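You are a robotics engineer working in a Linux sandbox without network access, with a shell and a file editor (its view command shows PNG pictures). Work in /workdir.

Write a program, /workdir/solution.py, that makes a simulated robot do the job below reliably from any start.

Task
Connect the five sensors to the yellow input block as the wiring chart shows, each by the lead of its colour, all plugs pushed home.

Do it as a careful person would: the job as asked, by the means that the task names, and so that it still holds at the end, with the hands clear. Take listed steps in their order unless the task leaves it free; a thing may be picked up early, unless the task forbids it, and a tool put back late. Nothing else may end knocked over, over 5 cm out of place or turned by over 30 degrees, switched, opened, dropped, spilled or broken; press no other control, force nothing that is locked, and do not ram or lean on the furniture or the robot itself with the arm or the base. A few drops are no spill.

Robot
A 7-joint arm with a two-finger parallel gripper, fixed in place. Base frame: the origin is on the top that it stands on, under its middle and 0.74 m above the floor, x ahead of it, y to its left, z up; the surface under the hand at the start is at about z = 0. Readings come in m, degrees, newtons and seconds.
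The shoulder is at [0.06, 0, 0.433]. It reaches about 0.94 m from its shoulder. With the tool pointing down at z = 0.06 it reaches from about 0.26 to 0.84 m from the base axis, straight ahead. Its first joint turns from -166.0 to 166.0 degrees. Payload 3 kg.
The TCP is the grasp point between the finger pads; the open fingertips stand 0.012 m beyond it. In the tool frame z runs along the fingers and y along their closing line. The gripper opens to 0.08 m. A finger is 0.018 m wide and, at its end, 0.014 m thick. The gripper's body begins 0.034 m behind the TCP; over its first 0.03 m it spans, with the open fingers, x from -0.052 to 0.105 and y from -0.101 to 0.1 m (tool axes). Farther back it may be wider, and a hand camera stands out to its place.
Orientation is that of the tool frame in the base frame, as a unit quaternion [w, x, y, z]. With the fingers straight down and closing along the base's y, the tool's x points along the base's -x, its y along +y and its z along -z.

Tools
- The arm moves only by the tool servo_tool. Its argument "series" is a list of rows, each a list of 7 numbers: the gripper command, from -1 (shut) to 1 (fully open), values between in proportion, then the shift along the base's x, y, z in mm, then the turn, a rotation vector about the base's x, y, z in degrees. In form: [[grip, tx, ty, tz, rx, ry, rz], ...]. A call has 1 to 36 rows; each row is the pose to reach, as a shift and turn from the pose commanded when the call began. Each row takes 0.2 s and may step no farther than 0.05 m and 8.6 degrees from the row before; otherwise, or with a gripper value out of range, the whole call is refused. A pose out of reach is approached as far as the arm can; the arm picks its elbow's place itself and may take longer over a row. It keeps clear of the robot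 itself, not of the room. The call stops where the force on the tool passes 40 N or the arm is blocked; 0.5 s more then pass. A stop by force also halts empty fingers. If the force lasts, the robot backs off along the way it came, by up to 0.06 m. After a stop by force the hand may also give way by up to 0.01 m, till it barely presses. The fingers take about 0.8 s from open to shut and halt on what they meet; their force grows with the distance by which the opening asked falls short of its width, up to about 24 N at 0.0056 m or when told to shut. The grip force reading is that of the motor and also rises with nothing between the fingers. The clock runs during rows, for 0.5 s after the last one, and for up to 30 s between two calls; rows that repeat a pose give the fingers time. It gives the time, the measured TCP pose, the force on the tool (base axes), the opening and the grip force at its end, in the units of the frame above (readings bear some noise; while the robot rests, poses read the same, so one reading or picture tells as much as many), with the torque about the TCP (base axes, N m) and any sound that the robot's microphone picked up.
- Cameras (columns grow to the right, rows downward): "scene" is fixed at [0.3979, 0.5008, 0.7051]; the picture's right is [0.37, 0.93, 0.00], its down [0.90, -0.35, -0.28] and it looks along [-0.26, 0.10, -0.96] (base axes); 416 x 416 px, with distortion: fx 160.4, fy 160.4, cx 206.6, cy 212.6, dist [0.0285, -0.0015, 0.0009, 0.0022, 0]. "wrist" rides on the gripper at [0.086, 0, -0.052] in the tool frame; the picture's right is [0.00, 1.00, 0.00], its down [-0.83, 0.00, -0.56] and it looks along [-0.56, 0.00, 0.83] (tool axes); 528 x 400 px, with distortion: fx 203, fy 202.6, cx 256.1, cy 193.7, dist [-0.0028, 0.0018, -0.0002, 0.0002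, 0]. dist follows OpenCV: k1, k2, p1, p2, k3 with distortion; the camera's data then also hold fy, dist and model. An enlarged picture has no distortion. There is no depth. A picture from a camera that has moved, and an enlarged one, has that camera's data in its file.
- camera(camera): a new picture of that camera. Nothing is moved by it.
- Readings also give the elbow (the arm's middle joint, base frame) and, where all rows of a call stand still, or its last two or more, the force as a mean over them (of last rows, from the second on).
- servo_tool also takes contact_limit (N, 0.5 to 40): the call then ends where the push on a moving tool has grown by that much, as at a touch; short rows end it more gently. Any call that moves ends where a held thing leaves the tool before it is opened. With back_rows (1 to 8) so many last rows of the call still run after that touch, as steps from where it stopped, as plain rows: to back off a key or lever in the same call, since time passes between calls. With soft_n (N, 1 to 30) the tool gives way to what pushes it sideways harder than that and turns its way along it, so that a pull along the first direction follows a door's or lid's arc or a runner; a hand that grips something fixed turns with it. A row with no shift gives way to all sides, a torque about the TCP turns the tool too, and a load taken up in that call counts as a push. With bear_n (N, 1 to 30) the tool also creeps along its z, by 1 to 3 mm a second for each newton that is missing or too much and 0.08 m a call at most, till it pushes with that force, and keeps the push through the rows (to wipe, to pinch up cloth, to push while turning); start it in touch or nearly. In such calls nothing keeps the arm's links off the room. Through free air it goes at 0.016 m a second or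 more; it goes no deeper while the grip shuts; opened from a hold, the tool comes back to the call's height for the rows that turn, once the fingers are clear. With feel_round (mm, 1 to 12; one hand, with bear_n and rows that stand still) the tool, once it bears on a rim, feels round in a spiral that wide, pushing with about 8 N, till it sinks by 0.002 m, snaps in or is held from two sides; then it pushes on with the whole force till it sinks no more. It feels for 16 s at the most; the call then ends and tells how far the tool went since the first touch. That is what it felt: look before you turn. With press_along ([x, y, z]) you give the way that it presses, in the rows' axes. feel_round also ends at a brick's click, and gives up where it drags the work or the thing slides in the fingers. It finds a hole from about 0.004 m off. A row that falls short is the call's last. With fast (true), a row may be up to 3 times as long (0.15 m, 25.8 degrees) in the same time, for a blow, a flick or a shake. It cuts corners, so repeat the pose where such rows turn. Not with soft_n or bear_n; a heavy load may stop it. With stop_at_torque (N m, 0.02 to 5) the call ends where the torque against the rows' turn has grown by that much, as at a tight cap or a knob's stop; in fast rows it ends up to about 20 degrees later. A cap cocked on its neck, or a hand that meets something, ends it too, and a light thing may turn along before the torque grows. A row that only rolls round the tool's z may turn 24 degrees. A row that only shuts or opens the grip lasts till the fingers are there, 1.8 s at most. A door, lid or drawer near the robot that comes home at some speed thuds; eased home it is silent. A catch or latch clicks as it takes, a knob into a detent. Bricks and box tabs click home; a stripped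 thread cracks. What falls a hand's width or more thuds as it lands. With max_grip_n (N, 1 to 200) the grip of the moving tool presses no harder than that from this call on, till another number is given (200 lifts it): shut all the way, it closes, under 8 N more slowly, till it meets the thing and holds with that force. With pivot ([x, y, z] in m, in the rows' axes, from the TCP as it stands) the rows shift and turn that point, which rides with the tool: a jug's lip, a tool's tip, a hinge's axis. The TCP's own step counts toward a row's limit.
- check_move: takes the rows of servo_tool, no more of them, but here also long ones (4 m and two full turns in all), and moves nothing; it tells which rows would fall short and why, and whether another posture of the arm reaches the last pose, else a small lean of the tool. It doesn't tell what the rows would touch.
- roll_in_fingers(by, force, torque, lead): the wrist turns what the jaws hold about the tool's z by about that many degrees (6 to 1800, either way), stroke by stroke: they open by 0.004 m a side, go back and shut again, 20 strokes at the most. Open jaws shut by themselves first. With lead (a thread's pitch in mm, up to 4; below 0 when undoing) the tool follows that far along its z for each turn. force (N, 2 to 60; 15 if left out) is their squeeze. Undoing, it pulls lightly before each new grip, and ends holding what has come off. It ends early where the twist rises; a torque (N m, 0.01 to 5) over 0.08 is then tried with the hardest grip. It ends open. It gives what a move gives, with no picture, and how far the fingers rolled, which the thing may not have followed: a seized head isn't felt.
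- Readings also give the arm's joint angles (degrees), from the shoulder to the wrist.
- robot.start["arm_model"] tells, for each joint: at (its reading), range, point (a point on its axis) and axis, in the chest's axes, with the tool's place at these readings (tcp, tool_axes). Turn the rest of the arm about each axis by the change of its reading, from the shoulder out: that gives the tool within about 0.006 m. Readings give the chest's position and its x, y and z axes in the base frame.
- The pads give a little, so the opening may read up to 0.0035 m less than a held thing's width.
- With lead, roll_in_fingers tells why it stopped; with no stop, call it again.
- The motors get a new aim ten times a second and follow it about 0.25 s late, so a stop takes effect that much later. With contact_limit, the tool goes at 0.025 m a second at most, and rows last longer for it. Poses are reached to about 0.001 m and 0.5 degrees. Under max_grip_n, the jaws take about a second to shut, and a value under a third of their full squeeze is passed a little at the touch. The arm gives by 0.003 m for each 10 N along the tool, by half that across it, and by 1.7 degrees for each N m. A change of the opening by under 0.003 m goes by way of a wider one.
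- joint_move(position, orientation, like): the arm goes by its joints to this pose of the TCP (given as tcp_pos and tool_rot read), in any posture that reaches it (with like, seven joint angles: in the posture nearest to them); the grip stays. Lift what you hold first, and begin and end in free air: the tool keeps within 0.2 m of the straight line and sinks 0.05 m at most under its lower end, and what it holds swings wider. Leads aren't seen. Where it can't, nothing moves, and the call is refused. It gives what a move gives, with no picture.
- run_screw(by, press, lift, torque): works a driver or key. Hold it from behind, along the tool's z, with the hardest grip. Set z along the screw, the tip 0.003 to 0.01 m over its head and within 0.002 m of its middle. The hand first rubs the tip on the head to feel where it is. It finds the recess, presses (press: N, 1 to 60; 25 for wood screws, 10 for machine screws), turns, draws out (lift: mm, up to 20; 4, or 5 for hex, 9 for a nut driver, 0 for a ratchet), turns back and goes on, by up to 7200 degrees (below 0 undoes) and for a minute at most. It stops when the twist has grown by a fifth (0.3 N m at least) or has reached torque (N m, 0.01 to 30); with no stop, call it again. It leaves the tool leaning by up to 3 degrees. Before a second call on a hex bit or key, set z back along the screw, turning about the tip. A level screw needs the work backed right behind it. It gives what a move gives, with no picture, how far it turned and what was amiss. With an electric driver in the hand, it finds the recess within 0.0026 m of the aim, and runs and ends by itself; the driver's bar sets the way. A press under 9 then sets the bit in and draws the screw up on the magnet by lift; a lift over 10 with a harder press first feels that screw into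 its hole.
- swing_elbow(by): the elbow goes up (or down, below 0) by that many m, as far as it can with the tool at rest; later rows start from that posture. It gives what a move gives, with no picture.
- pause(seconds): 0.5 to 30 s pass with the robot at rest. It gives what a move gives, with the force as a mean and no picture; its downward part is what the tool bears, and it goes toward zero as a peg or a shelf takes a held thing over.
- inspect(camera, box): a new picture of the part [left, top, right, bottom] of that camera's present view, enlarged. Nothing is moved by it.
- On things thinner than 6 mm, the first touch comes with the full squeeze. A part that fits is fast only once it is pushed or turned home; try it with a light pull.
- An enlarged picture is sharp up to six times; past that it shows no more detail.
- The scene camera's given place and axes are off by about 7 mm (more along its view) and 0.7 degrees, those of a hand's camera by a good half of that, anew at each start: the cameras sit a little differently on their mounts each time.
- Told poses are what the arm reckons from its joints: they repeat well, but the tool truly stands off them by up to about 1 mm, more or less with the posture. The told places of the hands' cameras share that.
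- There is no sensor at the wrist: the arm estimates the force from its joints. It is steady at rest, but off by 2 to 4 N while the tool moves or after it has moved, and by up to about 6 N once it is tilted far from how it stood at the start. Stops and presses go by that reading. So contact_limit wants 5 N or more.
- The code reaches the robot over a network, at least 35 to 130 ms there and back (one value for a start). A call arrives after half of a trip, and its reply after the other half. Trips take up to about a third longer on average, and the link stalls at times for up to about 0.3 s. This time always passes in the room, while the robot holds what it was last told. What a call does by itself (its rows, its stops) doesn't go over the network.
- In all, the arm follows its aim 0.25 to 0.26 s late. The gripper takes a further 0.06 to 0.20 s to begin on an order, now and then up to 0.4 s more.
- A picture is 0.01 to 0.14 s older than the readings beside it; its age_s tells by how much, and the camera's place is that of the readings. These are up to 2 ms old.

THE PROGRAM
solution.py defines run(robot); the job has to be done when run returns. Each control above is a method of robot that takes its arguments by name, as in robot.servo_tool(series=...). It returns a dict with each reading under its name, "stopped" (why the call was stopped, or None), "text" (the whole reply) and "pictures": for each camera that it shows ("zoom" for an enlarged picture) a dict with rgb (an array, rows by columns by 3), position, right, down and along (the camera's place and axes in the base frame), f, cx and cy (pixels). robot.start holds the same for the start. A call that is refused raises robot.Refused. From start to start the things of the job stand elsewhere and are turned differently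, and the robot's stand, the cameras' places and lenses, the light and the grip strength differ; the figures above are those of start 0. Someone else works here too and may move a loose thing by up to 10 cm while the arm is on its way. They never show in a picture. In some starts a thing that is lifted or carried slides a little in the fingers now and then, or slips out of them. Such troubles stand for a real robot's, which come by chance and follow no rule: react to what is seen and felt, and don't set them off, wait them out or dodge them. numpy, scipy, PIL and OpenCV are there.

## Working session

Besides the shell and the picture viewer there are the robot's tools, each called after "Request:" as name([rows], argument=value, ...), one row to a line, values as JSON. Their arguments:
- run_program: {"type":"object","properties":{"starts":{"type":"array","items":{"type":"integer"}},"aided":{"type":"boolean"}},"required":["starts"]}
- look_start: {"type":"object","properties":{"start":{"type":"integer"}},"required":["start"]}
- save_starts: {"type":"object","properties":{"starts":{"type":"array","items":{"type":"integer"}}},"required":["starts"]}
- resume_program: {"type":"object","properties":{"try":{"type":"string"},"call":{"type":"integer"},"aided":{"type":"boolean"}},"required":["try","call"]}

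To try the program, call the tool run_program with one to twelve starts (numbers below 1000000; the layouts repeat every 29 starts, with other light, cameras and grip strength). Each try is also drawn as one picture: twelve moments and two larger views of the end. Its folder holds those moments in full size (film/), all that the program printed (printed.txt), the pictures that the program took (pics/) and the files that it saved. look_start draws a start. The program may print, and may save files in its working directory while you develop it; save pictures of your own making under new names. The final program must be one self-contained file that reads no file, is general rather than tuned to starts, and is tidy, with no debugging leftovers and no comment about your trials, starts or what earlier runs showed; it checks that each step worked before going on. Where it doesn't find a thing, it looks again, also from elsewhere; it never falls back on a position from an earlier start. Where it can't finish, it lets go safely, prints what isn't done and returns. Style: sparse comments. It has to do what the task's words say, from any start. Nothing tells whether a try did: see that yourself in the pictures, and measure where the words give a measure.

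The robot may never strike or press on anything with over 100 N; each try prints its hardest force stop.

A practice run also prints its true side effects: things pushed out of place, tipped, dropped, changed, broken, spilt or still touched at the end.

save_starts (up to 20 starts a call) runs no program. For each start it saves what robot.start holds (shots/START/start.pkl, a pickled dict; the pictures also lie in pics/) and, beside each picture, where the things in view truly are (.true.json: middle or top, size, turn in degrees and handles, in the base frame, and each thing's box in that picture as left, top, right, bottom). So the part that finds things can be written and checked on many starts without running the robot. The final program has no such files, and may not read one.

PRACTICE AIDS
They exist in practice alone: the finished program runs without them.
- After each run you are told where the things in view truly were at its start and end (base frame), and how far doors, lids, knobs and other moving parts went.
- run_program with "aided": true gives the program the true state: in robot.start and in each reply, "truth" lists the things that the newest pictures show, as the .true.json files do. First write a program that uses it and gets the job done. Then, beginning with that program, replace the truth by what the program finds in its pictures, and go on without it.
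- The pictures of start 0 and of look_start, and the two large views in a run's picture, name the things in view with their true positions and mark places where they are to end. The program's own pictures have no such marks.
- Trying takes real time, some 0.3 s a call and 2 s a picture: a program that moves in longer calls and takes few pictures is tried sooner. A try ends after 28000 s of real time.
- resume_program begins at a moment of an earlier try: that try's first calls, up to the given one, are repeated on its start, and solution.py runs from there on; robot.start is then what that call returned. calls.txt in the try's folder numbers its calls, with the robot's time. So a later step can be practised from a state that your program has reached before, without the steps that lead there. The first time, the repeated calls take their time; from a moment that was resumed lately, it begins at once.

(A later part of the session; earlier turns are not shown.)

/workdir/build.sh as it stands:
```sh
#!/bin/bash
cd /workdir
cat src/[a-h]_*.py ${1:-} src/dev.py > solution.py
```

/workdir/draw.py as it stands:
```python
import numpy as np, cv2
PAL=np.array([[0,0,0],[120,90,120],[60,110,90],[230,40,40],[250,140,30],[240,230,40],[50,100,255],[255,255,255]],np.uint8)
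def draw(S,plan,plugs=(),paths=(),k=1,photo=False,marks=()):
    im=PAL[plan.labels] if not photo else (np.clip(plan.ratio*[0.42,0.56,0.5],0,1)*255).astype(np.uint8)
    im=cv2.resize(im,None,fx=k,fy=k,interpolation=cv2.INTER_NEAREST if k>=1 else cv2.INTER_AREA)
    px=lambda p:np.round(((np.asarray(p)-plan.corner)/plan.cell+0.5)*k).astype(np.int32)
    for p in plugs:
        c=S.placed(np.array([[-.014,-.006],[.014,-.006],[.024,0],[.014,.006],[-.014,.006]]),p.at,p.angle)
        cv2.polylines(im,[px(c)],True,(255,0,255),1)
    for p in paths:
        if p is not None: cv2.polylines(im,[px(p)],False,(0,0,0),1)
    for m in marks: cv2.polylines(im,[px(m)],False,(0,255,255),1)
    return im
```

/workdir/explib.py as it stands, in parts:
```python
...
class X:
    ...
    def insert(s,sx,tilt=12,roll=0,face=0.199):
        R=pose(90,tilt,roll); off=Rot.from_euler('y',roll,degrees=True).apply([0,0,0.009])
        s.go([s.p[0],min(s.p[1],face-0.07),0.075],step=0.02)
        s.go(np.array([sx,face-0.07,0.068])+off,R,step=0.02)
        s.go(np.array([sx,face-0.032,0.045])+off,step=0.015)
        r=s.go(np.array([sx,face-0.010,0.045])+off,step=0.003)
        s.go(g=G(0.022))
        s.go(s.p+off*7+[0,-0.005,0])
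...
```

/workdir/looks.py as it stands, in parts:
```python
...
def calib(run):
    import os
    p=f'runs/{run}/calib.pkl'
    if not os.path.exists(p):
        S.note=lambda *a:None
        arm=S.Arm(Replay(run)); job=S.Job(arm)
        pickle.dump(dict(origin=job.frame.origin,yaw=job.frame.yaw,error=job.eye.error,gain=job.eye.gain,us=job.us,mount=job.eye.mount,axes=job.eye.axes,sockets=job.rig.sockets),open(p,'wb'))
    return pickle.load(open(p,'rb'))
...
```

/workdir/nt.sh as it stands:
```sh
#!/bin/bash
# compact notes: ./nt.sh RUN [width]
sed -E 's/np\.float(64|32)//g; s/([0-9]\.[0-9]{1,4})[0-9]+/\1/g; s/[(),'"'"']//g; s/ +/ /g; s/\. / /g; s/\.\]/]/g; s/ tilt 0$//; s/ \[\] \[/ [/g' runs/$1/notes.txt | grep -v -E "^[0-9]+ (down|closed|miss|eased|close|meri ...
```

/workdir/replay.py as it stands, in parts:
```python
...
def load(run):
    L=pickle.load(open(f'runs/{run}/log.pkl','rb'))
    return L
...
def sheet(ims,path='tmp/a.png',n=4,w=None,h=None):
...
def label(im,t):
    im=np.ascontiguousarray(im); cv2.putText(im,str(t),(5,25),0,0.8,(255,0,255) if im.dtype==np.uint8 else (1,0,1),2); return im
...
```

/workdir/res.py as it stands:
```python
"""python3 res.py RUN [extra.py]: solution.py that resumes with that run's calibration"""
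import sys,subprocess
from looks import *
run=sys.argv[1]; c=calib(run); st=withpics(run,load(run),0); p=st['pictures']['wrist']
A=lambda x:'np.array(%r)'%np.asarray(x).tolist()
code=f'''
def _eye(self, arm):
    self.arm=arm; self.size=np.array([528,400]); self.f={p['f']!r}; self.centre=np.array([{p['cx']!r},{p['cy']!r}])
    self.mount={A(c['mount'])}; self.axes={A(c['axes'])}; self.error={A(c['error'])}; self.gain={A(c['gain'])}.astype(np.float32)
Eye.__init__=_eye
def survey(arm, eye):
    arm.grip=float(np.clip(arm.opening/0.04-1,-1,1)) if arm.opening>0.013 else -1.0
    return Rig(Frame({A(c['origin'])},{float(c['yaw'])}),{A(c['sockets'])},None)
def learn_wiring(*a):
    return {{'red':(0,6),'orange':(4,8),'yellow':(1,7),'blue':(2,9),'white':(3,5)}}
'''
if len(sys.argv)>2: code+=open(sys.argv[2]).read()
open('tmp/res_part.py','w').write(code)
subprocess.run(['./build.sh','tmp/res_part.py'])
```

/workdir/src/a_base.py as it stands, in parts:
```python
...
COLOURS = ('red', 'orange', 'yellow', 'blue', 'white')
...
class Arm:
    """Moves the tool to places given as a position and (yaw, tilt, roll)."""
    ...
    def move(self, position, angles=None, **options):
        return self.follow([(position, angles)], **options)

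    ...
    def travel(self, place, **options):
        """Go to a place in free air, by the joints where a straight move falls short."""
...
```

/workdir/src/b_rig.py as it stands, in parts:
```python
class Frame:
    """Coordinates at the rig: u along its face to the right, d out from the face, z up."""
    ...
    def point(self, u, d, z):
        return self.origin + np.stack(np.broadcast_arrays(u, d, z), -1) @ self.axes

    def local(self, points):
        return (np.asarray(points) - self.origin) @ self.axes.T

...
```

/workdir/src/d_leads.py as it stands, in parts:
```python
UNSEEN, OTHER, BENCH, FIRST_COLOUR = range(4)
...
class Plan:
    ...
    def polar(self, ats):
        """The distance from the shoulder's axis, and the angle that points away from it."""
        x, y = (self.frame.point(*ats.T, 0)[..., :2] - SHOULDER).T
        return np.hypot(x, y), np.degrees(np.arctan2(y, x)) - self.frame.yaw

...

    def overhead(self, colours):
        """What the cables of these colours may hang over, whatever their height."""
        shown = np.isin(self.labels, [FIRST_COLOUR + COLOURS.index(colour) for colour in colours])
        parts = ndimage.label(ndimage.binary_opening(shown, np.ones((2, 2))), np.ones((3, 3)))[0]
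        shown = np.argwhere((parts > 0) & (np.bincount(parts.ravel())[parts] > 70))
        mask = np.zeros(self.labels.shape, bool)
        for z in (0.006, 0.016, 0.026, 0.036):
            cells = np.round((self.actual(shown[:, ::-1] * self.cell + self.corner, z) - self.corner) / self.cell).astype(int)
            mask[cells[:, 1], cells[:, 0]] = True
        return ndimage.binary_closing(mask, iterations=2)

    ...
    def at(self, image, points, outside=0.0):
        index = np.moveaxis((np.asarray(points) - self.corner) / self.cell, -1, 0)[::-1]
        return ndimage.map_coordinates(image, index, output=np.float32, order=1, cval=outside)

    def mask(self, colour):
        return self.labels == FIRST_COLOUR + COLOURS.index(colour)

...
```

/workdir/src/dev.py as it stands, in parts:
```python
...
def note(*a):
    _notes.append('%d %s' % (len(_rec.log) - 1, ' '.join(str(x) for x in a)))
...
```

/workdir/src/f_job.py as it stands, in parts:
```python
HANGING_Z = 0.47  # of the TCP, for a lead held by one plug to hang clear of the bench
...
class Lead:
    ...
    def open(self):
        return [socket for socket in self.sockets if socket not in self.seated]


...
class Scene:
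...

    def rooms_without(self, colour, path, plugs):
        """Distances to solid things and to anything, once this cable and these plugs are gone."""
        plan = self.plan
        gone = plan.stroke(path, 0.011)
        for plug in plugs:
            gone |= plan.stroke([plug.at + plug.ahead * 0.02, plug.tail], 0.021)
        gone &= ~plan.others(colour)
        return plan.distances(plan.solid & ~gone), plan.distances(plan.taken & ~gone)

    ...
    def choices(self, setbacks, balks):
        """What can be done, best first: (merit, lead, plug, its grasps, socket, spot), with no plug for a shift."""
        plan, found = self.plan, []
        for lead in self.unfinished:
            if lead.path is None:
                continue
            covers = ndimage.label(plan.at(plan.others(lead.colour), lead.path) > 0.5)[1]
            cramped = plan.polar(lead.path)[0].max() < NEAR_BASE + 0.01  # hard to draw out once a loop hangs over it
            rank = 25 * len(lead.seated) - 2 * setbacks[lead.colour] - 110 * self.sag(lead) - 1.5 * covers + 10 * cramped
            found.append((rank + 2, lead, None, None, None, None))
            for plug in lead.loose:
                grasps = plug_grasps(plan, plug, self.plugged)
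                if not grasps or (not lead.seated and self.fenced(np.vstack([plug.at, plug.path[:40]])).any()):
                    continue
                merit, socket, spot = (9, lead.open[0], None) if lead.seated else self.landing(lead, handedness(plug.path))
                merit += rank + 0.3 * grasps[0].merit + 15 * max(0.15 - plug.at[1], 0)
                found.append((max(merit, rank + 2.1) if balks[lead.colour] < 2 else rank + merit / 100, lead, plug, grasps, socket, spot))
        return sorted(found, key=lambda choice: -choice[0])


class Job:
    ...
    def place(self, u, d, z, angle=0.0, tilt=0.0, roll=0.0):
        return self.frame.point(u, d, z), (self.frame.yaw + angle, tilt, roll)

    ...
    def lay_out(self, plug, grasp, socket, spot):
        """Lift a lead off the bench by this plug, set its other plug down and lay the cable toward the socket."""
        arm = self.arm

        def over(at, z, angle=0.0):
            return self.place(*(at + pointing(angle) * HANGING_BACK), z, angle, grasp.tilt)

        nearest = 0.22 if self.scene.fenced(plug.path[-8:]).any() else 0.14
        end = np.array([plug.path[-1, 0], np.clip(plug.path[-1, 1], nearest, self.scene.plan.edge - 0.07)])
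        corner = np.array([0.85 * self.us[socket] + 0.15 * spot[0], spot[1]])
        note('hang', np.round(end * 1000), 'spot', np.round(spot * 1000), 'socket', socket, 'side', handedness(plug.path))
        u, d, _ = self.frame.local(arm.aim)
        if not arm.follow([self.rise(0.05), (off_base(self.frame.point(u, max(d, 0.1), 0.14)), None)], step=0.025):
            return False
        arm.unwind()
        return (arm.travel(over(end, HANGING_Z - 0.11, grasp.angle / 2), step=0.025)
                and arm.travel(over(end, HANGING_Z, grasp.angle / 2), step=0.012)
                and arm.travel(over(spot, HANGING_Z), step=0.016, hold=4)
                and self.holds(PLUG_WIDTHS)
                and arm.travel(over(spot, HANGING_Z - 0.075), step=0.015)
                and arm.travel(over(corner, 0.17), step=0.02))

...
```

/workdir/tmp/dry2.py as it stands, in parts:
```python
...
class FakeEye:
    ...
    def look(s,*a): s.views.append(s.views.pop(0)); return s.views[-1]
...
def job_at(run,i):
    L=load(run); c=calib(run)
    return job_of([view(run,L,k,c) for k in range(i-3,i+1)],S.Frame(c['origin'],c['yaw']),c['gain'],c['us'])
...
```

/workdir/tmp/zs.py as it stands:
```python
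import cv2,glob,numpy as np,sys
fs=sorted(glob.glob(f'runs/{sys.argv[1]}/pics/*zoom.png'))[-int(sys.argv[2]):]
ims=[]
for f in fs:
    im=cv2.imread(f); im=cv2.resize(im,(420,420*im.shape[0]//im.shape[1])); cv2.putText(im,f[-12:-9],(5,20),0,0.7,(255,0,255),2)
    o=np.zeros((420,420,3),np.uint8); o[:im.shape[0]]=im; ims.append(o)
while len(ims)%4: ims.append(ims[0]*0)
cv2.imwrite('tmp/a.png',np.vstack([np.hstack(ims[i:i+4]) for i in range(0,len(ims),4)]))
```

View /workdir/tmp/a.png

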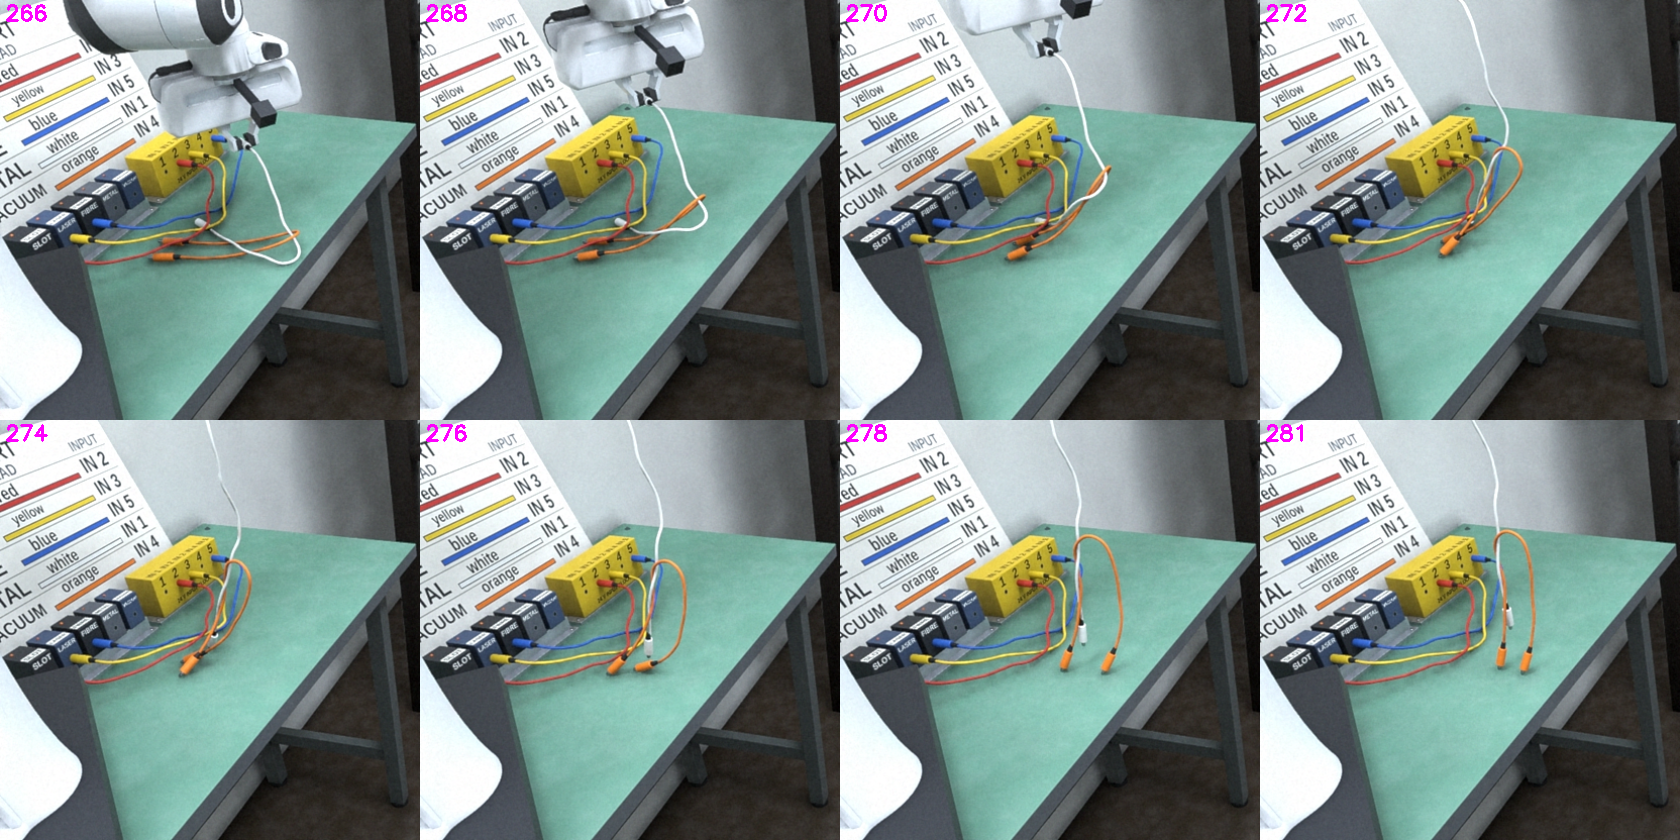

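```bash
cd /workdir && cat > tmp/hooked.py <<'EOF'
import sys,glob,re; sys.path.insert(0,'.'); sys.path.insert(0,'tmp')
from dry2 import *
from scipy import ndimage
S.note=lambda *a:None
ims=[]
for run in sys.argv[1:]:
    lines=open(f'runs/{run}/notes.txt').read().split('\n')
    looks=[(k,int(l.split()[0])) for k,l in enumerate(lines) if ' look ' in l]
    for (k,i),(k2,i2) in zip(looks,looks[1:]):
        seg=lines[k:k2]
        if not any(' hang ' in l for l in seg): continue
        pick=[l for l in seg if ' pick ' in l][0]; col=pick.split()[2]
        j=job_at(run,i); j.look((0,0.18)); sc=j.scene; p=sc.plan
        l=[l for l in sc.unfinished if l.colour==col][0]
        fine=np.vstack([np.linspace(a,b,5,endpoint=False) for a,b in zip(l.path[:-1],l.path[1:])])
        cov=[m.colour for m in sc.unfinished if m is not l and (p.at(ndimage.binary_opening(p.mask(m.colour),np.ones((2,2))),fine)>0.5).any()]
        if cov:
            print(run,i,pick[:40],cov,[s for s in seg if ' hang ' in s][0])
            j2=job_at(run,i2); j2.look((0,0.18))
            for q,t in ((p,f'{run[9:]}:{i} {col[0]}'),(j2.scene.plan,i2)):
                ims.append(label(cv2.resize(draw(S,q,photo=True)[110:480,150:790],None,fx=0.66,fy=0.66,interpolation=cv2.INTER_AREA),t))
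sheet(ims,n=4)
EOF
python3 tmp/hooked.py 021_start0 018_start2 021_start4 030_start64 018_start16 030_start83 024_start54 021_start6 024_start49
```

```text
021_start0 74 80 pick orange [-145.  117.] -1 turn 0 g ['white'] 86 hang [-100.  160.] spot [214. 190.] socket 4 side 1
018_start2 128 129 pick orange [-104.  149.] 18 turn 0  ['white'] 136 hang [-56. 156.] spot [214. 190.] socket 4 side 1
030_start64 133 134 pick yellow [-186.  154.] -7 turn 0  ['orange'] 140 hang [-128.  188.] spot [ 79. 190.] socket 1 side 1
030_start64 201 202 pick white [ 20. 191.] -44 turn 0 ga ['orange'] 208 hang [-58. 220.] spot [-194.  170.] socket 5 side -1
018_start16 142 143 pick red [ 55. 148.] -10 turn 0 gap  ['white'] 150 hang [ 81. 188.] spot [-21. 220.] socket 0 side 1
021_start6 124 125 pick yellow [-186.  156.] -7 turn 0  ['orange'] 131 hang [-128.  189.] spot [ 79. 190.] socket 1 side 1
021_start6 190 191 pick white [-80. 180.] -27 turn 0 ga ['orange'] 197 hang [-37. 218.] spot [169. 190.] socket 3 side 1
```

View /workdir/tmp/a.png

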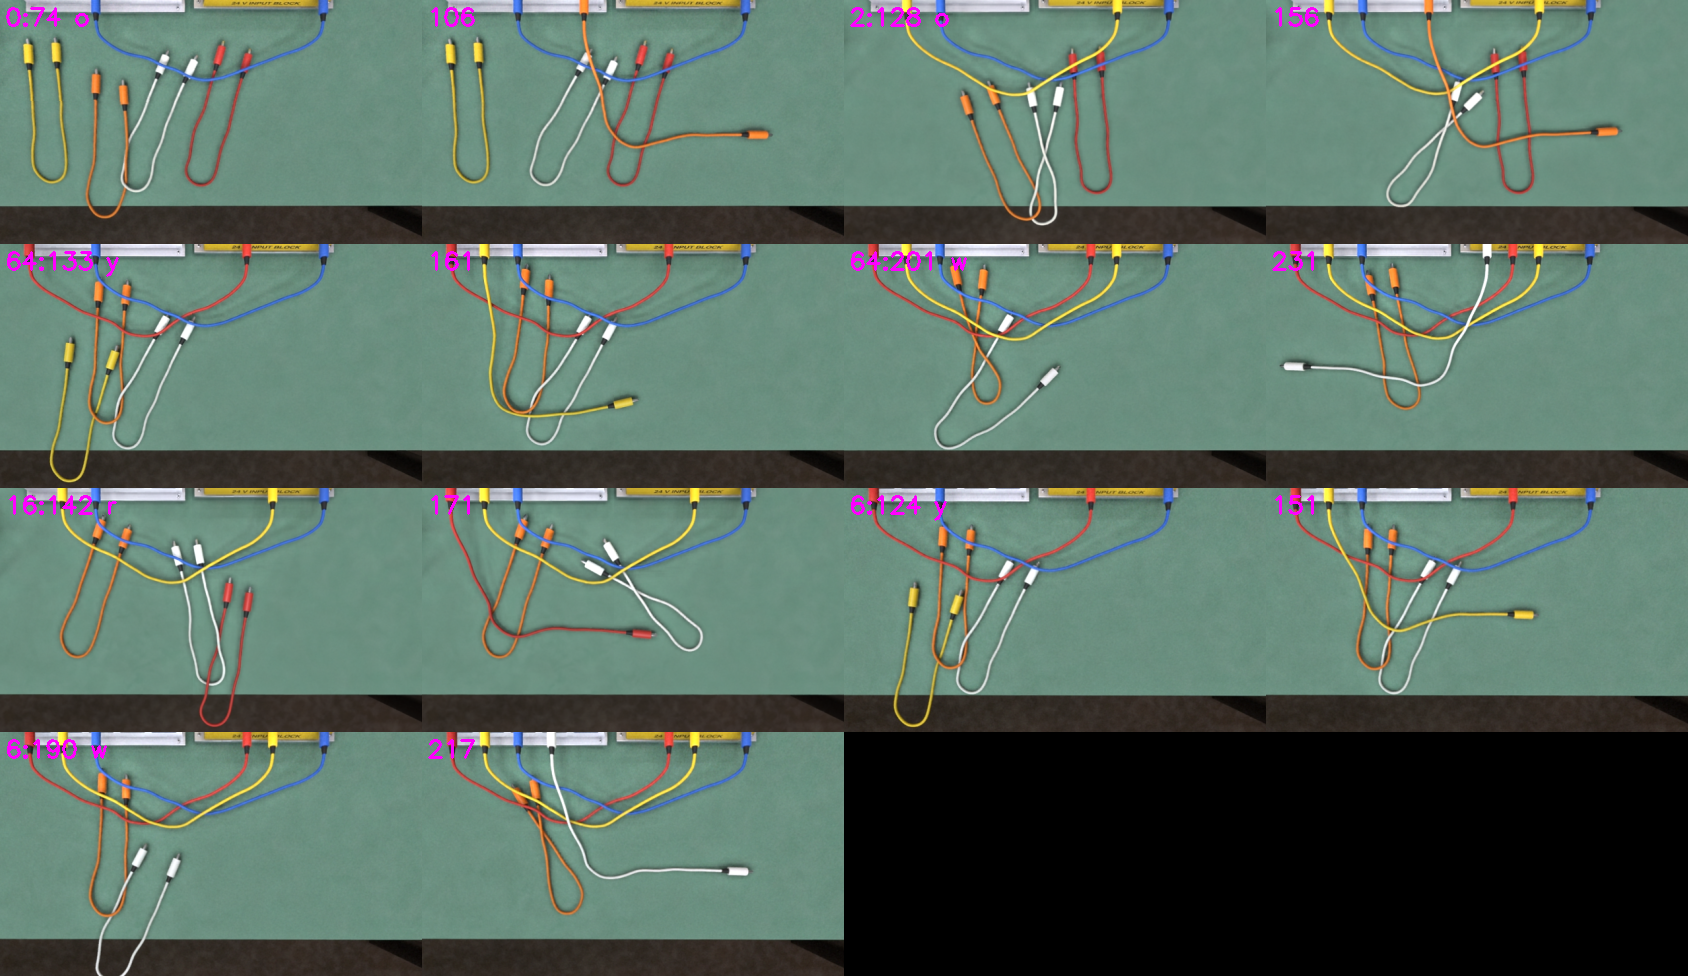

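```bash
cd /workdir && cat > tmp/ex2.py <<'EOF'
def _work(self):
    arm=self.arm; arm.grip=-1.0
    def snap():
        arm.robot.inspect(camera='scene',box=BOX)
    u,d,z=self.frame.local(arm.aim)
    arm.move(self.frame.point(u,d,0.05),step=0.025)
    a=np.array([u,d,0.05]); b=np.array([0.30,0.19,0.2])
    for k in (0.25,0.5,0.7,0.85,1):
        arm.move(*self.place(*(a+(b-a)*k),-33-20*k),step=0.02); snap()
    for u,z in ((0.28,0.32),(0.22,0.41),(0.15,0.47)):
        arm.move(*self.place(u,b[1],z,-17),step=0.015); snap(); print(z,arm.sounds)
Job.work=_work
Job.retire=lambda s:None
Job.report=lambda s:None
BOX=[64, 127, 182, 246]
EOF
python3 res.py 030_start78 tmp/ex2.py
```

```text
(no output)
```

Request:
resume_program(try="030_start78", call=229)

```text
start 78: the program ran to its end; ended at 284 s after 17 calls; force stops 0; side effects: white lead b is still touched; picture: runs/032_start78/film.png
truly, at the start (base frame, m): red lead middle [0.461, 0.363, 0.002]; red plug middle [0.367, 0.431, 0.006], turned 43.0 degrees; red plug middle [0.398, 0.46, 0.006], turned 43.0 degrees; yellow lead middle [0.29, 0.161, 0.002]; yellow plug middle [0.186, 0.211, 0.006], turned 54.0 degrees; yellow plug middle [0.211, 0.245, 0.006], turned 54.0 degrees; blue lead middle [0.54, 0.468, 0.002]; blue plug middle [0.429, 0.501, 0.006], turned 63.0 degrees; blue plug middle [0.448, 0.538, 0.006], turned 63.0 degrees; white lead middle [0.359, 0.257, 0.005]; white plug middle [0.305, 0.362, 0.006], turned 19.0 degrees; white plug middle [0.345, 0.371, 0.006], turned 18.0 degrees; orange lead middle [0.338, 0.251, 0.003]; orange plug middle [0.231, 0.296, 0.006], turned 57.0 degrees; orange plug middle [0.255, 0.331, 0.006], turned 58.0 degrees; wiring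 chart middle [0.155, 0.553, 0.145], turned 45.0 degrees
truly, at the end (base frame, m): red lead middle [0.271, 0.354, 0.025]; red plug middle [0.113, 0.304, 0.045], turned 45.0 degrees; red plug middle [0.321, 0.513, 0.045], turned 45.0 degrees; yellow lead middle [0.302, 0.382, 0.023]; yellow plug middle [0.145, 0.337, 0.045], turned 46.0 degrees; yellow plug middle [0.346, 0.538, 0.045], turned 45.0 degrees; blue lead middle [0.334, 0.43, 0.024]; blue plug middle [0.177, 0.368, 0.045], turned 45.0 degrees; blue plug middle [0.396, 0.587, 0.045], turned 45.0 degrees; white lead middle [0.539, 0.408, 0.291]; white plug middle [0.532, 0.412, 0.083], turned -149.0 degrees; white plug middle [0.498, 0.445, 0.461], turned 28.0 degrees; orange lead middle [0.536, 0.407, 0.084]; orange plug middle [0.47, 0.39, 0.011], turned -47.0 degrees; orange plug middle [0.455, 0.401, 0.009], turned -54.0 degrees
0.32 []
0.41 []
0.47 []
setbacks [0.0, 0.0, 0.0, 0.0, 0.0]
```

```bash
cd /workdir && python3 tmp/zs.py 032_start78 8
```

```text
(no output)
```

View /workdir/tmp/a.png

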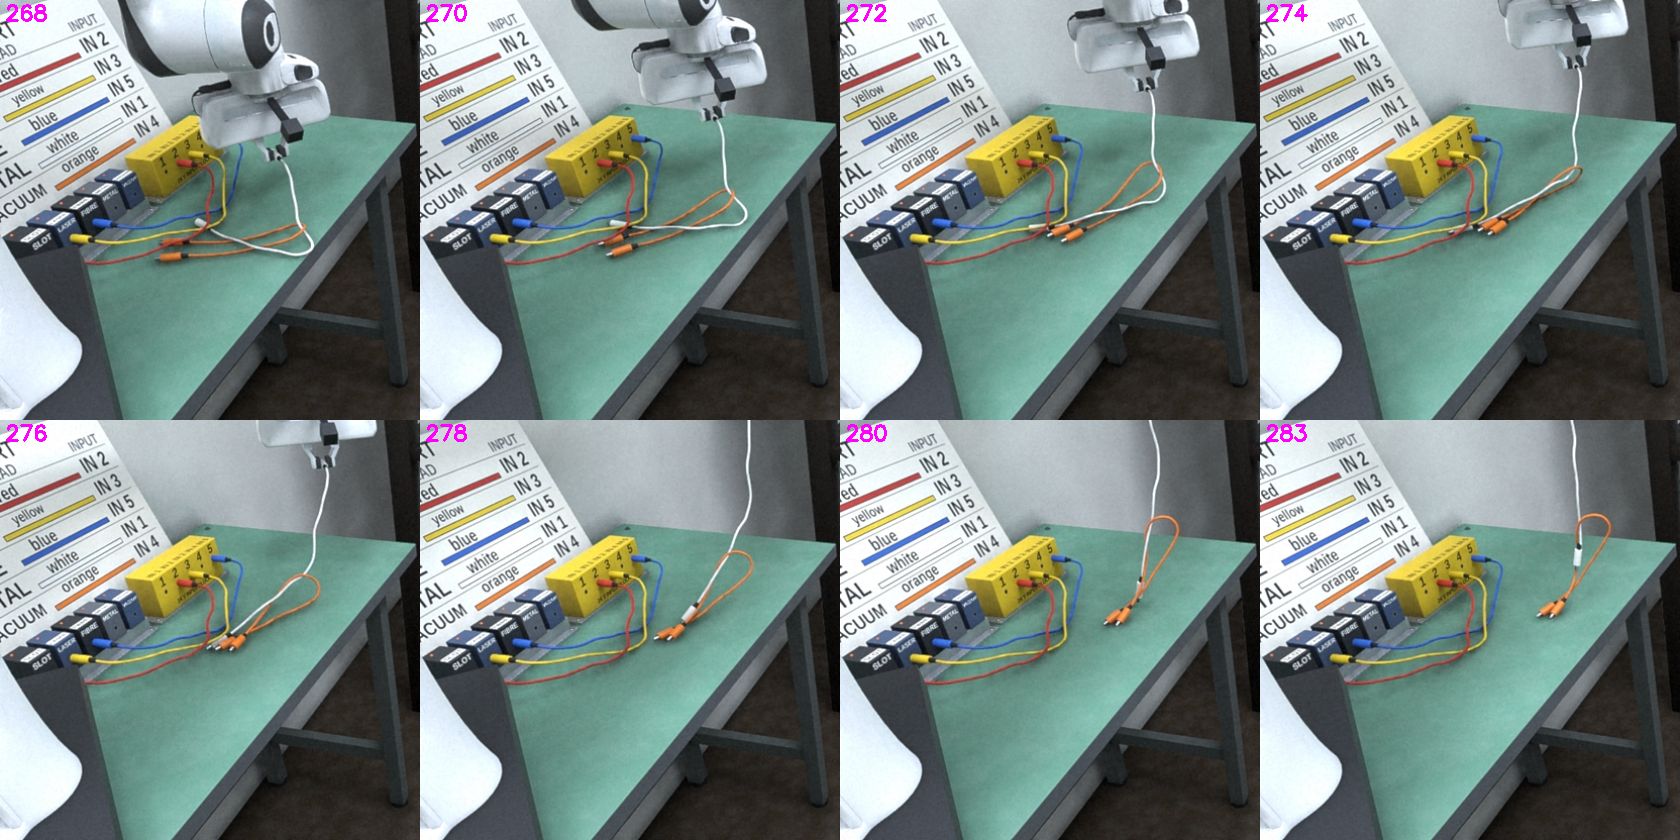

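```bash
cd /workdir && cat > tmp/ex2.py <<'EOF'
def _work(self):
    arm=self.arm; arm.grip=-1.0
    def snap():
        arm.robot.inspect(camera='scene',box=BOX)
    u,d,z=self.frame.local(arm.aim)
    arm.move(self.frame.point(u,d,0.05),step=0.025)
    a=np.array([u,d,0.05]); b=np.array([0.30,0.17,0.62])
    for k in (0.25,0.4,0.5,0.6,0.7,0.8,0.9,1):
        print(arm.move(*self.place(*(a+(b-a)*k),-33+16*k),step=0.02)); snap(); print(k,arm.sounds,arm.reply['joint angles'])
Job.work=_work
Job.retire=lambda s:None
Job.report=lambda s:None
BOX=[64, 127, 182, 246]
EOF
python3 res.py 030_start78 tmp/ex2.py
```

```text
(no output)
```

Request:
resume_program(try="030_start78", call=229)

```text
start 78: the program ran to its end; ended at 281 s after 17 calls; force stops 0; side effects: white lead b is still touched; picture: runs/033_start78/film.png
truly, at the start (base frame, m): red lead middle [0.461, 0.363, 0.002]; red plug middle [0.367, 0.431, 0.006], turned 43.0 degrees; red plug middle [0.398, 0.46, 0.006], turned 43.0 degrees; yellow lead middle [0.29, 0.161, 0.002]; yellow plug middle [0.186, 0.211, 0.006], turned 54.0 degrees; yellow plug middle [0.211, 0.245, 0.006], turned 54.0 degrees; blue lead middle [0.54, 0.468, 0.002]; blue plug middle [0.429, 0.501, 0.006], turned 63.0 degrees; blue plug middle [0.448, 0.538, 0.006], turned 63.0 degrees; white lead middle [0.359, 0.257, 0.005]; white plug middle [0.305, 0.362, 0.006], turned 19.0 degrees; white plug middle [0.345, 0.371, 0.006], turned 18.0 degrees; orange lead middle [0.338, 0.251, 0.003]; orange plug middle [0.231, 0.296, 0.006], turned 57.0 degrees; orange plug middle [0.255, 0.331, 0.006], turned 58.0 degrees; wiring chart middle [0.155, 0.553, 0.145], turned 45.0 degrees
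truly, at the end (base frame, m): red lead middle [0.271, 0.354, 0.024]; red plug middle [0.113, 0.304, 0.045], turned 45.0 degrees; red plug middle [0.321, 0.513, 0.045], turned 45.0 degrees; yellow lead middle [0.301, 0.382, 0.023]; yellow plug middle [0.145, 0.336, 0.045], turned 46.0 degrees; yellow plug middle [0.346, 0.538, 0.045], turned 45.0 degrees; blue lead middle [0.334, 0.43, 0.024]; blue plug middle [0.177, 0.368, 0.045], turned 46.0 degrees; blue plug middle [0.396, 0.587, 0.045], turned 45.0 degrees; white lead middle [0.585, 0.479, 0.369]; white plug middle [0.563, 0.467, 0.163], turned -160.0 degrees; white plug middle [0.562, 0.535, 0.538], turned 26.0 degrees; orange lead middle [0.61, 0.437, 0.004]; orange plug middle [0.502, 0.41, 0.006], turned -73.0 degrees; orange plug middle [0.497, 0.427, 0.007], turned -88.0 degrees
True
0.25 [] [21.4, 24.6, 23.1, 127.5, -18.3, 31.1, -47.5]
True
0.4 [] [19.6, 20.8, 27.2, 117.5, -13.0, 44.6, -53.6]
True
0.5 [] [19.9, 20.4, 28.4, 108.7, -11.6, 53.7, -56.5]
True
0.6 [] [21.1, 22.1, 28.8, 97.4, -11.5, 63.4, -58.1]
True
0.7 [] [23.5, 26.2, 29.0, 83.2, -12.5, 73.8, -59.6]
True
0.8 [] [28.4, 34.1, 28.2, 62.5, -15.2, 87.0, -61.4]
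False
0.9 [] [41.0, 51.6, 21.3, 23.3, -17.3, 106.1, -66.4]
False
1 [] [40.6, 50.6, 21.2, 25.2, -16.9, 105.4, -66.2]
setbacks [0.0, 0.0, 0.0, 0.0, 0.0]
```

```bash
cd /workdir && python3 tmp/zs.py 033_start78 8
```

```text
(no output)
```

View /workdir/tmp/a.png

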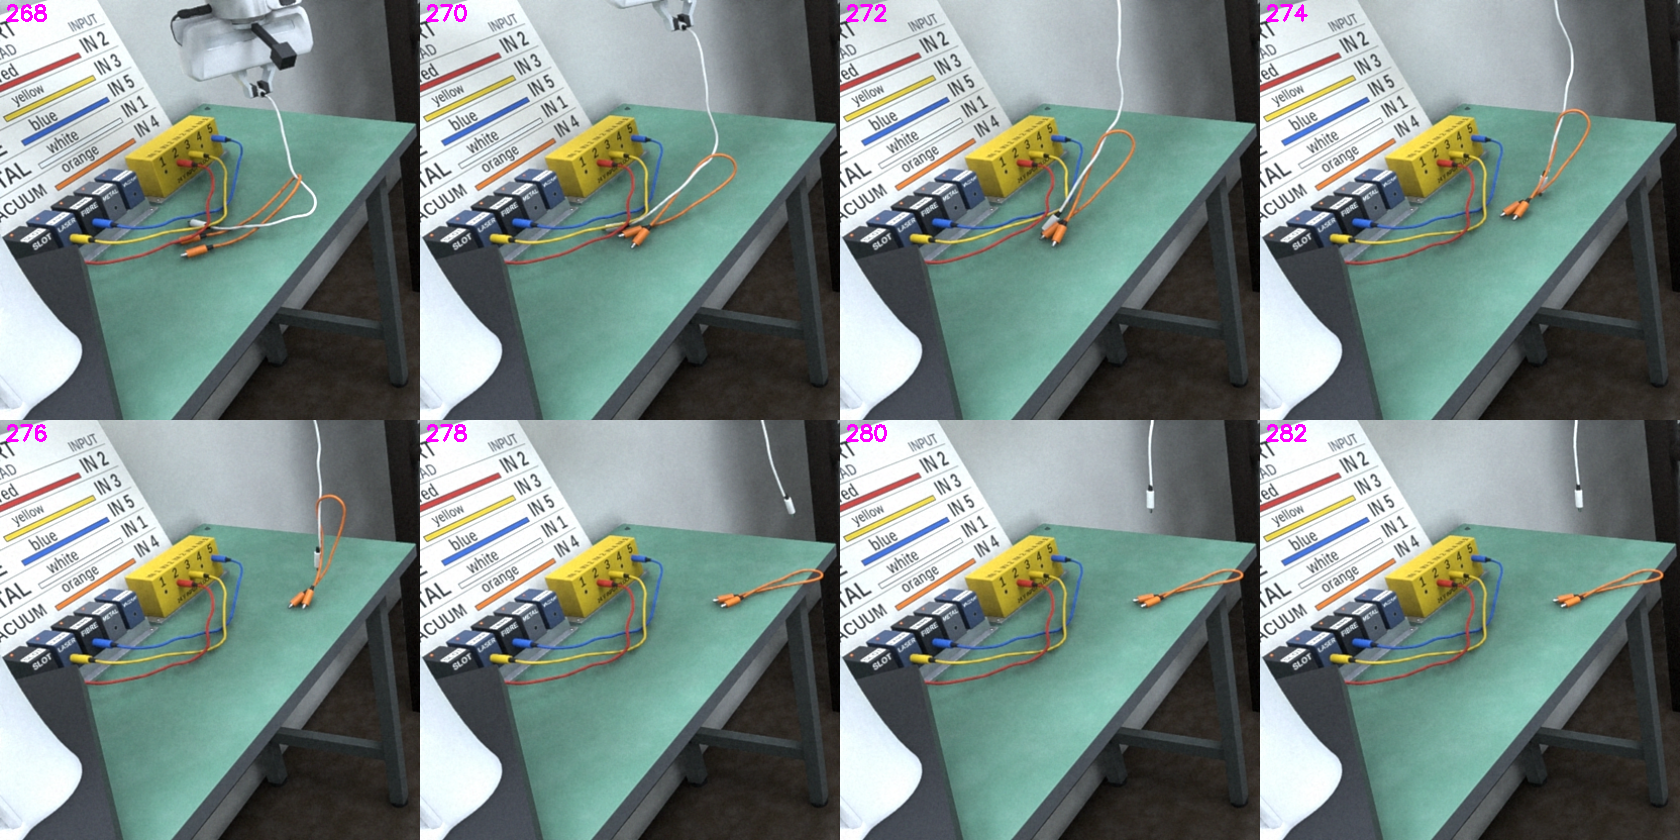

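```bash
cd /workdir && python3 - <<'EOF'
def sub(f,a,b):
    s=open(f).read(); assert s.count(a)==1,(f,a,s.count(a)); open(f,'w').write(s.replace(a,b))
A,D,E,F='src/a_base.py','src/d_leads.py','src/e_grasp.py','src/f_job.py'
sub(D,'''    def overhead(self, colours):
        """What the cables of these colours may hang over, whatever their height."""
        shown = np.isin(self.labels, [FIRST_COLOUR + COLOURS.index(colour) for colour in colours])
        parts = ndimage.label(ndimage.binary_opening(shown, np.ones((2, 2))), np.ones((3, 3)))[0]
''','''    def showing(self, colours):
        shown = np.isin(self.labels, [FIRST_COLOUR + COLOURS.index(colour) for colour in colours])
        return ndimage.binary_opening(shown, np.ones((2, 2)))

    def overhead(self, colours):
        """What the cables of these colours may hang over, whatever their height."""
        parts = ndimage.label(self.showing(colours), np.ones((3, 3)))[0]
''')
sub(F,'''    def rooms_without(self''','''    def hook(self, plug):
        """Where another loose lead lies over this plug's cable, so near that lifting it would stand that lead up."""
        others = self.plan.showing([lead.colour for lead in self.unfinished if lead.colour != plug.colour])
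        points = ndimage.zoom(plug.path[:52], (5, 1), order=1)
        return next(iter(points[self.plan.at(others, points) > 0.5]), None)

    def rooms_without(self''')
sub(F,'''                merit += rank + 0.3 * grasps[0].merit + 15 * max(0.15 - plug.at[1], 0)
''','''                merit += rank + 0.3 * grasps[0].merit + 15 * max(0.15 - plug.at[1], 0) - 3 * (self.hook(plug) is not None)
''')
sub(F,'''        corner = np.array([0.85''','''        below, top, hook = end, HANGING_Z, self.scene.hook(plug)
        if hook is not None:  # pull along the bench, so that the hooked lead cannot topple over its edge
            ends = np.array([(hook[0] + aside, min(nearest, 0.2)) for aside in (0.3, 0.26, 0.22, -0.3, -0.26, -0.22, 0.18, -0.18, 0.1)])
            end = ends[np.argmax(np.abs(self.scene.plan.polar(ends)[0] - 0.5) < 0.17)]
            below, top = np.array([0.65 * end[0] + 0.35 * hook[0], end[1]]), HANGING_Z + 0.05
            note('hooked', np.round(hook * 1000))
        corner = np.array([0.85''')
sub(F,'''        return (arm.travel(over(end, HANGING_Z - 0.11, grasp.angle / 2), step=0.025)
                and arm.travel(over(end, HANGING_Z, grasp.angle / 2), step=0.012)
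''','''        return (arm.travel(over(below, HANGING_Z - 0.11, grasp.angle / 2), step=0.025)
                and arm.travel(over(end, top, grasp.angle / 2), step=0.012)
''')
EOF
./build.sh; python3 - <<'EOF'
import sys; sys.path.insert(0,'.'); sys.path.insert(0,'tmp')
from dry2 import *
S.note=lambda *a:None
for run,i in (('030_start78',222),('030_start78',24),('021_start0',74),('018_start2',128),('030_start64',133),('030_start64',201),('018_start16',142),('021_start6',190),('030_start85',25),('024_start53',24),('030_start61',25)):
    j=job_at(run,i); j.look((0,0.18)); sc=j.scene
    print(run,i,[(p.colour[0],np.round(p.at*1000).astype(int).tolist(),np.round(h*1000).astype(int).tolist()) for l in sc.unfinished for p in l.loose if (h:=sc.hook(p)) is not None])
EOF
python3 res.py 030_start78
```

```text
030_start78 222 [('o', [-101, 95], [-83, 179]), ('w', [-1, 189], [-105, 288]), ('w', [-44, 110], [-109, 289])]
030_start78 24 [('o', [-143, 102], [-117, 239]), ('o', [-101, 95], [-80, 179]), ('w', [-44, 109], [-93, 290]), ('w', [-9, 131], [-91, 288])]
021_start0 74 [('o', [-145, 117], [-100, 273]), ('o', [-103, 134], [-101, 270]), ('w', [-1, 94], [-101, 234])]
018_start2 128 [('o', [-64, 134], [0, 276]), ('o', [-104, 149], [2, 281]), ('w', [34, 136], [-6, 318]), ('w', [-6, 137], [-4, 321])]
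030_start64 133 [('o', [-141, 62], [-105, 219]), ('o', [-99, 67], [-105, 214]), ('y', [-120, 166], [-147, 248]), ('w', [-6, 121], [-116, 258]), ('w', [-45, 113], [-116, 255])]
030_start64 201 [('o', [-121, 37], [-96, 198]), ('o', [-80, 43], [-96, 195]), ('w', [-46, 110], [-63, 129])]
018_start16 142 [('r', [55, 148], [42, 220]), ('w', [11, 90], [25, 287]), ('w', [-22, 93], [23, 285])]
021_start6 190 [('o', [-136, 67], [-99, 221]), ('o', [-99, 76], [-100, 217]), ('w', [-80, 180], [-120, 265])]
030_start85 25 [('r', [94, 87], [46, 232]), ('r', [54, 70], [28, 149])]
024_start53 24 [('o', [-118, 116], [-126, 264]), ('w', [0, 82], [60, 202]), ('w', [-38, 100], [80, 261])]
030_start61 25 []
```

Request:
resume_program(try="030_start78", call=218)

```text
start 78: the program ran to its end; ended at 341 s after 71 calls; force stops 0; side effects: orange lead a on the floor; orange lead b on the floor; picture: runs/034_start78/film.png
truly, at the start (base frame, m): red lead middle [0.461, 0.363, 0.002]; red plug middle [0.367, 0.431, 0.006], turned 43.0 degrees; red plug middle [0.398, 0.46, 0.006], turned 43.0 degrees; yellow lead middle [0.29, 0.161, 0.002]; yellow plug middle [0.186, 0.211, 0.006], turned 54.0 degrees; yellow plug middle [0.211, 0.245, 0.006], turned 54.0 degrees; blue lead middle [0.54, 0.468, 0.002]; blue plug middle [0.429, 0.501, 0.006], turned 63.0 degrees; blue plug middle [0.448, 0.538, 0.006], turned 63.0 degrees; white lead middle [0.359, 0.257, 0.005]; white plug middle [0.305, 0.362, 0.006], turned 19.0 degrees; white plug middle [0.345, 0.371, 0.006], turned 18.0 degrees; orange lead middle [0.338, 0.251, 0.003]; orange plug middle [0.231, 0.296, 0.006], turned 57.0 degrees; orange plug middle [0.255, 0.331, 0.006], turned 58.0 degrees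; wiring chart middle [0.155, 0.553, 0.145], turned 45.0 degrees
truly, at the end (base frame, m): red lead middle [0.27, 0.354, 0.024]; red plug middle [0.113, 0.304, 0.045], turned 45.0 degrees; red plug middle [0.321, 0.513, 0.045], turned 45.0 degrees; yellow lead middle [0.302, 0.382, 0.023]; yellow plug middle [0.145, 0.336, 0.045], turned 46.0 degrees; yellow plug middle [0.346, 0.538, 0.045], turned 45.0 degrees; blue lead middle [0.334, 0.43, 0.024]; blue plug middle [0.177, 0.368, 0.045], turned 45.0 degrees; blue plug middle [0.396, 0.587, 0.045], turned 45.0 degrees; white lead middle [0.328, 0.367, 0.022]; white plug middle [0.208, 0.4, 0.045], turned 45.0 degrees; white plug middle [0.297, 0.488, 0.045], turned 45.0 degrees; orange plug middle [0.645, 0.255, -0.734], turned 141.0 degrees; wiring chart middle [0.155, 0.553, 0.145], turned 45.0 degrees
Not done: the orange lead is not home in sensor 5 from the left.
Not done: the orange lead is not home in input 4 from the left.
setbacks [0.0, 0.0, 0.0, 0.0, 0.0]
```

```bash
cd /workdir && ./nt.sh 034_start78 200; grep -c thud runs/034_start78/notes.txt; ./nt.sh 030_start83 200 | grep -A12 "pick red"; grep gaps runs/030_start83/notes.txt
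```

```text
7 look [o [-100 95 13] w [-1 188 -34 -44 109 -26]]
8 pick white [ -1 188] -34 turn 0 gap 0.00 tilt 0 roll 0
11 regrasp turn 0 gap 0.00 tilt 0 roll 0
14 hooked [-105 287]
14 hang [195 200] spot [-209 175] socket 5 side -1
37 look [o [] w [5] [-170 204 76]]
38 pick white [-170 204] 76 turn 0 gap 0.00 tilt 0 roll 0
41 regrasp turn 0 gap 0.00 tilt 0 roll 0
60 look [o []]
65 look [o []]
70 look [o []]
0
25 pick red [47 67] -25 turn 10 gap 0.00 tilt 15 roll 0
28 regrasp turn 10 gap 0.00 tilt 15 roll 0
31 hang [ 75 140] spot [ 39 200] socket 0 side 1
52 look [r [0] [19 196 -78] o [-78 54 -12 -105 37 -24] y [-160 118 -21 -200 103 -19] b [178 47 -33 213 70 -33] w [-3 119 -36 -35 100 -43]]
53 pick red [ 19 196] -78 turn 0 gap 0.00 tilt 0 roll 0
56 regrasp turn 0 gap 0.00 tilt 0 roll 0
75 look [o [-100 30 -2 -75 30 -15] y [-161 118 -19 -200 103 -20] b [212 69 -33 177 47 -33] w [-12 71 -58 5 115 -48]]
76 pick yellow [-200 103] -20 turn 10 gap 0.004 tilt 0 roll 0
79 regrasp turn 0 gap 0.00 tilt 15 roll 0
82 hang [-169 142] spot [ 54 220] socket 1 side 1
103 look [o [-100 30 0 -75 30 -15] y [1] [13 239 -96] b [212 70 -33 177 47 -34] w [5 115 -49 -11 71 -58]]
104 pick yellow [ 13 239] -96 turn 0 gap 0.00 tilt 0 roll 0
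107 regrasp turn 0 gap 0.00 tilt 0 roll 0
126 look [o [-99 30 0 -75 30 -14] b [177 46 -34 213 69 -34] w [-10 70 -60]]
127 drag blue index 34 [102 225] -79 to [ 50 298] lift 0.0 merit 14.5
142 look [o [-99 30 0 -75 30 -14] b [122 126 -35 169 152 -34] w [-10 70 -59]]
143 pick blue [122 126] -35 turn 0 gap 0.00 tilt 15 roll 0
345 gaps [ 0.4 -0.2  0.3 -0.1  0.7]
347 gaps [0.1 1.9 0.  0.3 0. ]
364 gaps [ 0.4 -0.3  0.3 -0.2  0.6]
366 gaps [0.1 0.5 0.2 0.3 0. ]
```

```bash
cd /workdir && python3 - <<'EOF'
import sys; sys.path.insert(0,'.')
from looks import *
L=load('034_start78'); c=calib('030_start78'); fr=S.Frame(c['origin'],c['yaw'])
for i in range(13,30):
    r=L[i][2]
    if isinstance(r,dict) and 'tcp_pos' in r: print(i,L[i][0],r['time'],np.round(fr.local(r['tcp_pos'])*1000),r['opening'],r.get('heard'))
EOF
cat > tmp/ex3.py <<'EOF'
_travel=Arm.travel
def _t(self,place,**k):
    if self.grip==-1 and place[0][2]>0.3:
        a=self.aim.copy(); ang=self.angles.copy()
        for s in (0.33,0.66,1):
            r=_travel(self,(a+(place[0]-a)*s,ang+(np.array(place[1])-ang)*s),**k)
            self.robot.inspect(camera='scene',box=[64, 127, 182, 246])
        return r
    return _travel(self,place,**k)
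Arm.travel=_t
def _b(*a): raise SystemExit
Job.bring=lambda *a:1/0
EOF
python3 res.py 030_start78 tmp/ex3.py
```

```text
13 servo_tool 270.4 [ -3. 191.  14.] 0.0206 None
14 servo_tool 271.4 [ -3. 191.  14.] 0.0104 None
15 servo_tool 273.1 [ -3. 191. 140.] 0.0104 None
16 servo_tool 275.7 [100. 167. 360.] 0.0104 None
17 swing_elbow 276.5 [100. 167. 360.] 0.0104 None
18 servo_tool 280.2 [205. 165. 520.] 0.0104 thud, thud
19 swing_elbow 281.1 [205. 166. 520.] 0.0104 None
20 servo_tool 287.8 [-209.  140.  470.] 0.0104 None
21 servo_tool 289.6 [-190.  136.  395.] 0.0104 None
22 swing_elbow 290.7 [-190.  136.  395.] 0.0104 None
23 servo_tool 294.3 [  3. 140. 170.] 0.0104 None
25 servo_tool 296.8 [40. 36. 54.] 0.0104 None
26 servo_tool 298.4 [40. 22. 53.] 0.0104 None
27 servo_tool 300.1 [40. 17. 53.] 0.0104 snap
28 servo_tool 301.5 [40. 17. 53.] 0.0104 None
29 servo_tool 302.4 [39. 15. 53.] 0.0204 None
```

Request:
resume_program(try="030_start78", call=218)

```text
start 78: the program ran to its end; ended at 306 s after 48 calls; force stops 0; side effects: white lead b is still touched; picture: runs/035_start78/film.png
truly, at the start (base frame, m): red lead middle [0.461, 0.363, 0.002]; red plug middle [0.367, 0.431, 0.006], turned 43.0 degrees; red plug middle [0.398, 0.46, 0.006], turned 43.0 degrees; yellow lead middle [0.29, 0.161, 0.002]; yellow plug middle [0.186, 0.211, 0.006], turned 54.0 degrees; yellow plug middle [0.211, 0.245, 0.006], turned 54.0 degrees; blue lead middle [0.54, 0.468, 0.002]; blue plug middle [0.429, 0.501, 0.006], turned 63.0 degrees; blue plug middle [0.448, 0.538, 0.006], turned 63.0 degrees; white lead middle [0.359, 0.257, 0.005]; white plug middle [0.305, 0.362, 0.006], turned 19.0 degrees; white plug middle [0.345, 0.371, 0.006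], turned 18.0 degrees; orange lead middle [0.338, 0.251, 0.003]; orange plug middle [0.231, 0.296, 0.006], turned 57.0 degrees; orange plug middle [0.255, 0.331, 0.006], turned 58.0 degrees; wiring chart middle [0.155, 0.553, 0.145], turned 45.0 degrees
truly, at the end (base frame, m): red lead middle [0.271, 0.354, 0.024]; red plug middle [0.113, 0.304, 0.045], turned 45.0 degrees; red plug middle [0.321, 0.513, 0.045], turned 45.0 degrees; yellow lead middle [0.301, 0.382, 0.023]; yellow plug middle [0.145, 0.336, 0.045], turned 46.0 degrees; yellow plug middle [0.346, 0.538, 0.045], turned 45.0 degrees; blue lead middle [0.334, 0.43, 0.024]; blue plug middle [0.177, 0.368, 0.045], turned 46.0 degrees; blue plug middle [0.396, 0.587, 0.045], turned 45.0 degrees; white lead middle [0.395, 0.286, 0.051]; white plug middle [0.272, 0.191, 0.006], turned 117.0 degrees; white plug middle [0.357, 0.375, 0.162], turned 45.0 degrees; orange lead middle [0.607, 0.474, 0.005]; orange plug middle [0.514, 0.409, 0.006], turned -56.0 degrees; orange plug middle [0.5, 0.442, 0.006], turned -76.0 degrees; wiring chart middle [0.155, 0.553, 0.145], turned 45.0 degrees
Traceback (most recent call last):
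  File "solution.py", line 1650, in run
    _run(_rec)
    ~~~~^^^^^^
  File "solution.py", line 1595, in run
    job.work()
    ~~~~~~~~^^
  File "solution.py", line 1556, in work
    idle = 0 if self.step() else idle + 1
                ~~~~~~~~~^^
  File "solution.py", line 1529, in step
    failed = not self.connect(lead, plug, grasp, socket, spot)
                 ~~~~~~~~~~~~^^^^^^^^^^^^^^^^^^^^^^^^^^^^^^^^^
  File "solution.py", line 1493, in connect
    roll = self.bring(socket, hold, 0.018) if carried and self.holds(PLUG_WIDTHS) else None
           ~~~~~~~~~~^^^^^^^^^^^^^^^^^^^^^
  File "solution.py", line 1622, in <lambda>
    Job.bring=lambda *a:1/0
                        ~^~
ZeroDivisionError: division by zero
```

```bash
cd /workdir && python3 tmp/zs.py 035_start78 12
```

```text
(no output)
```

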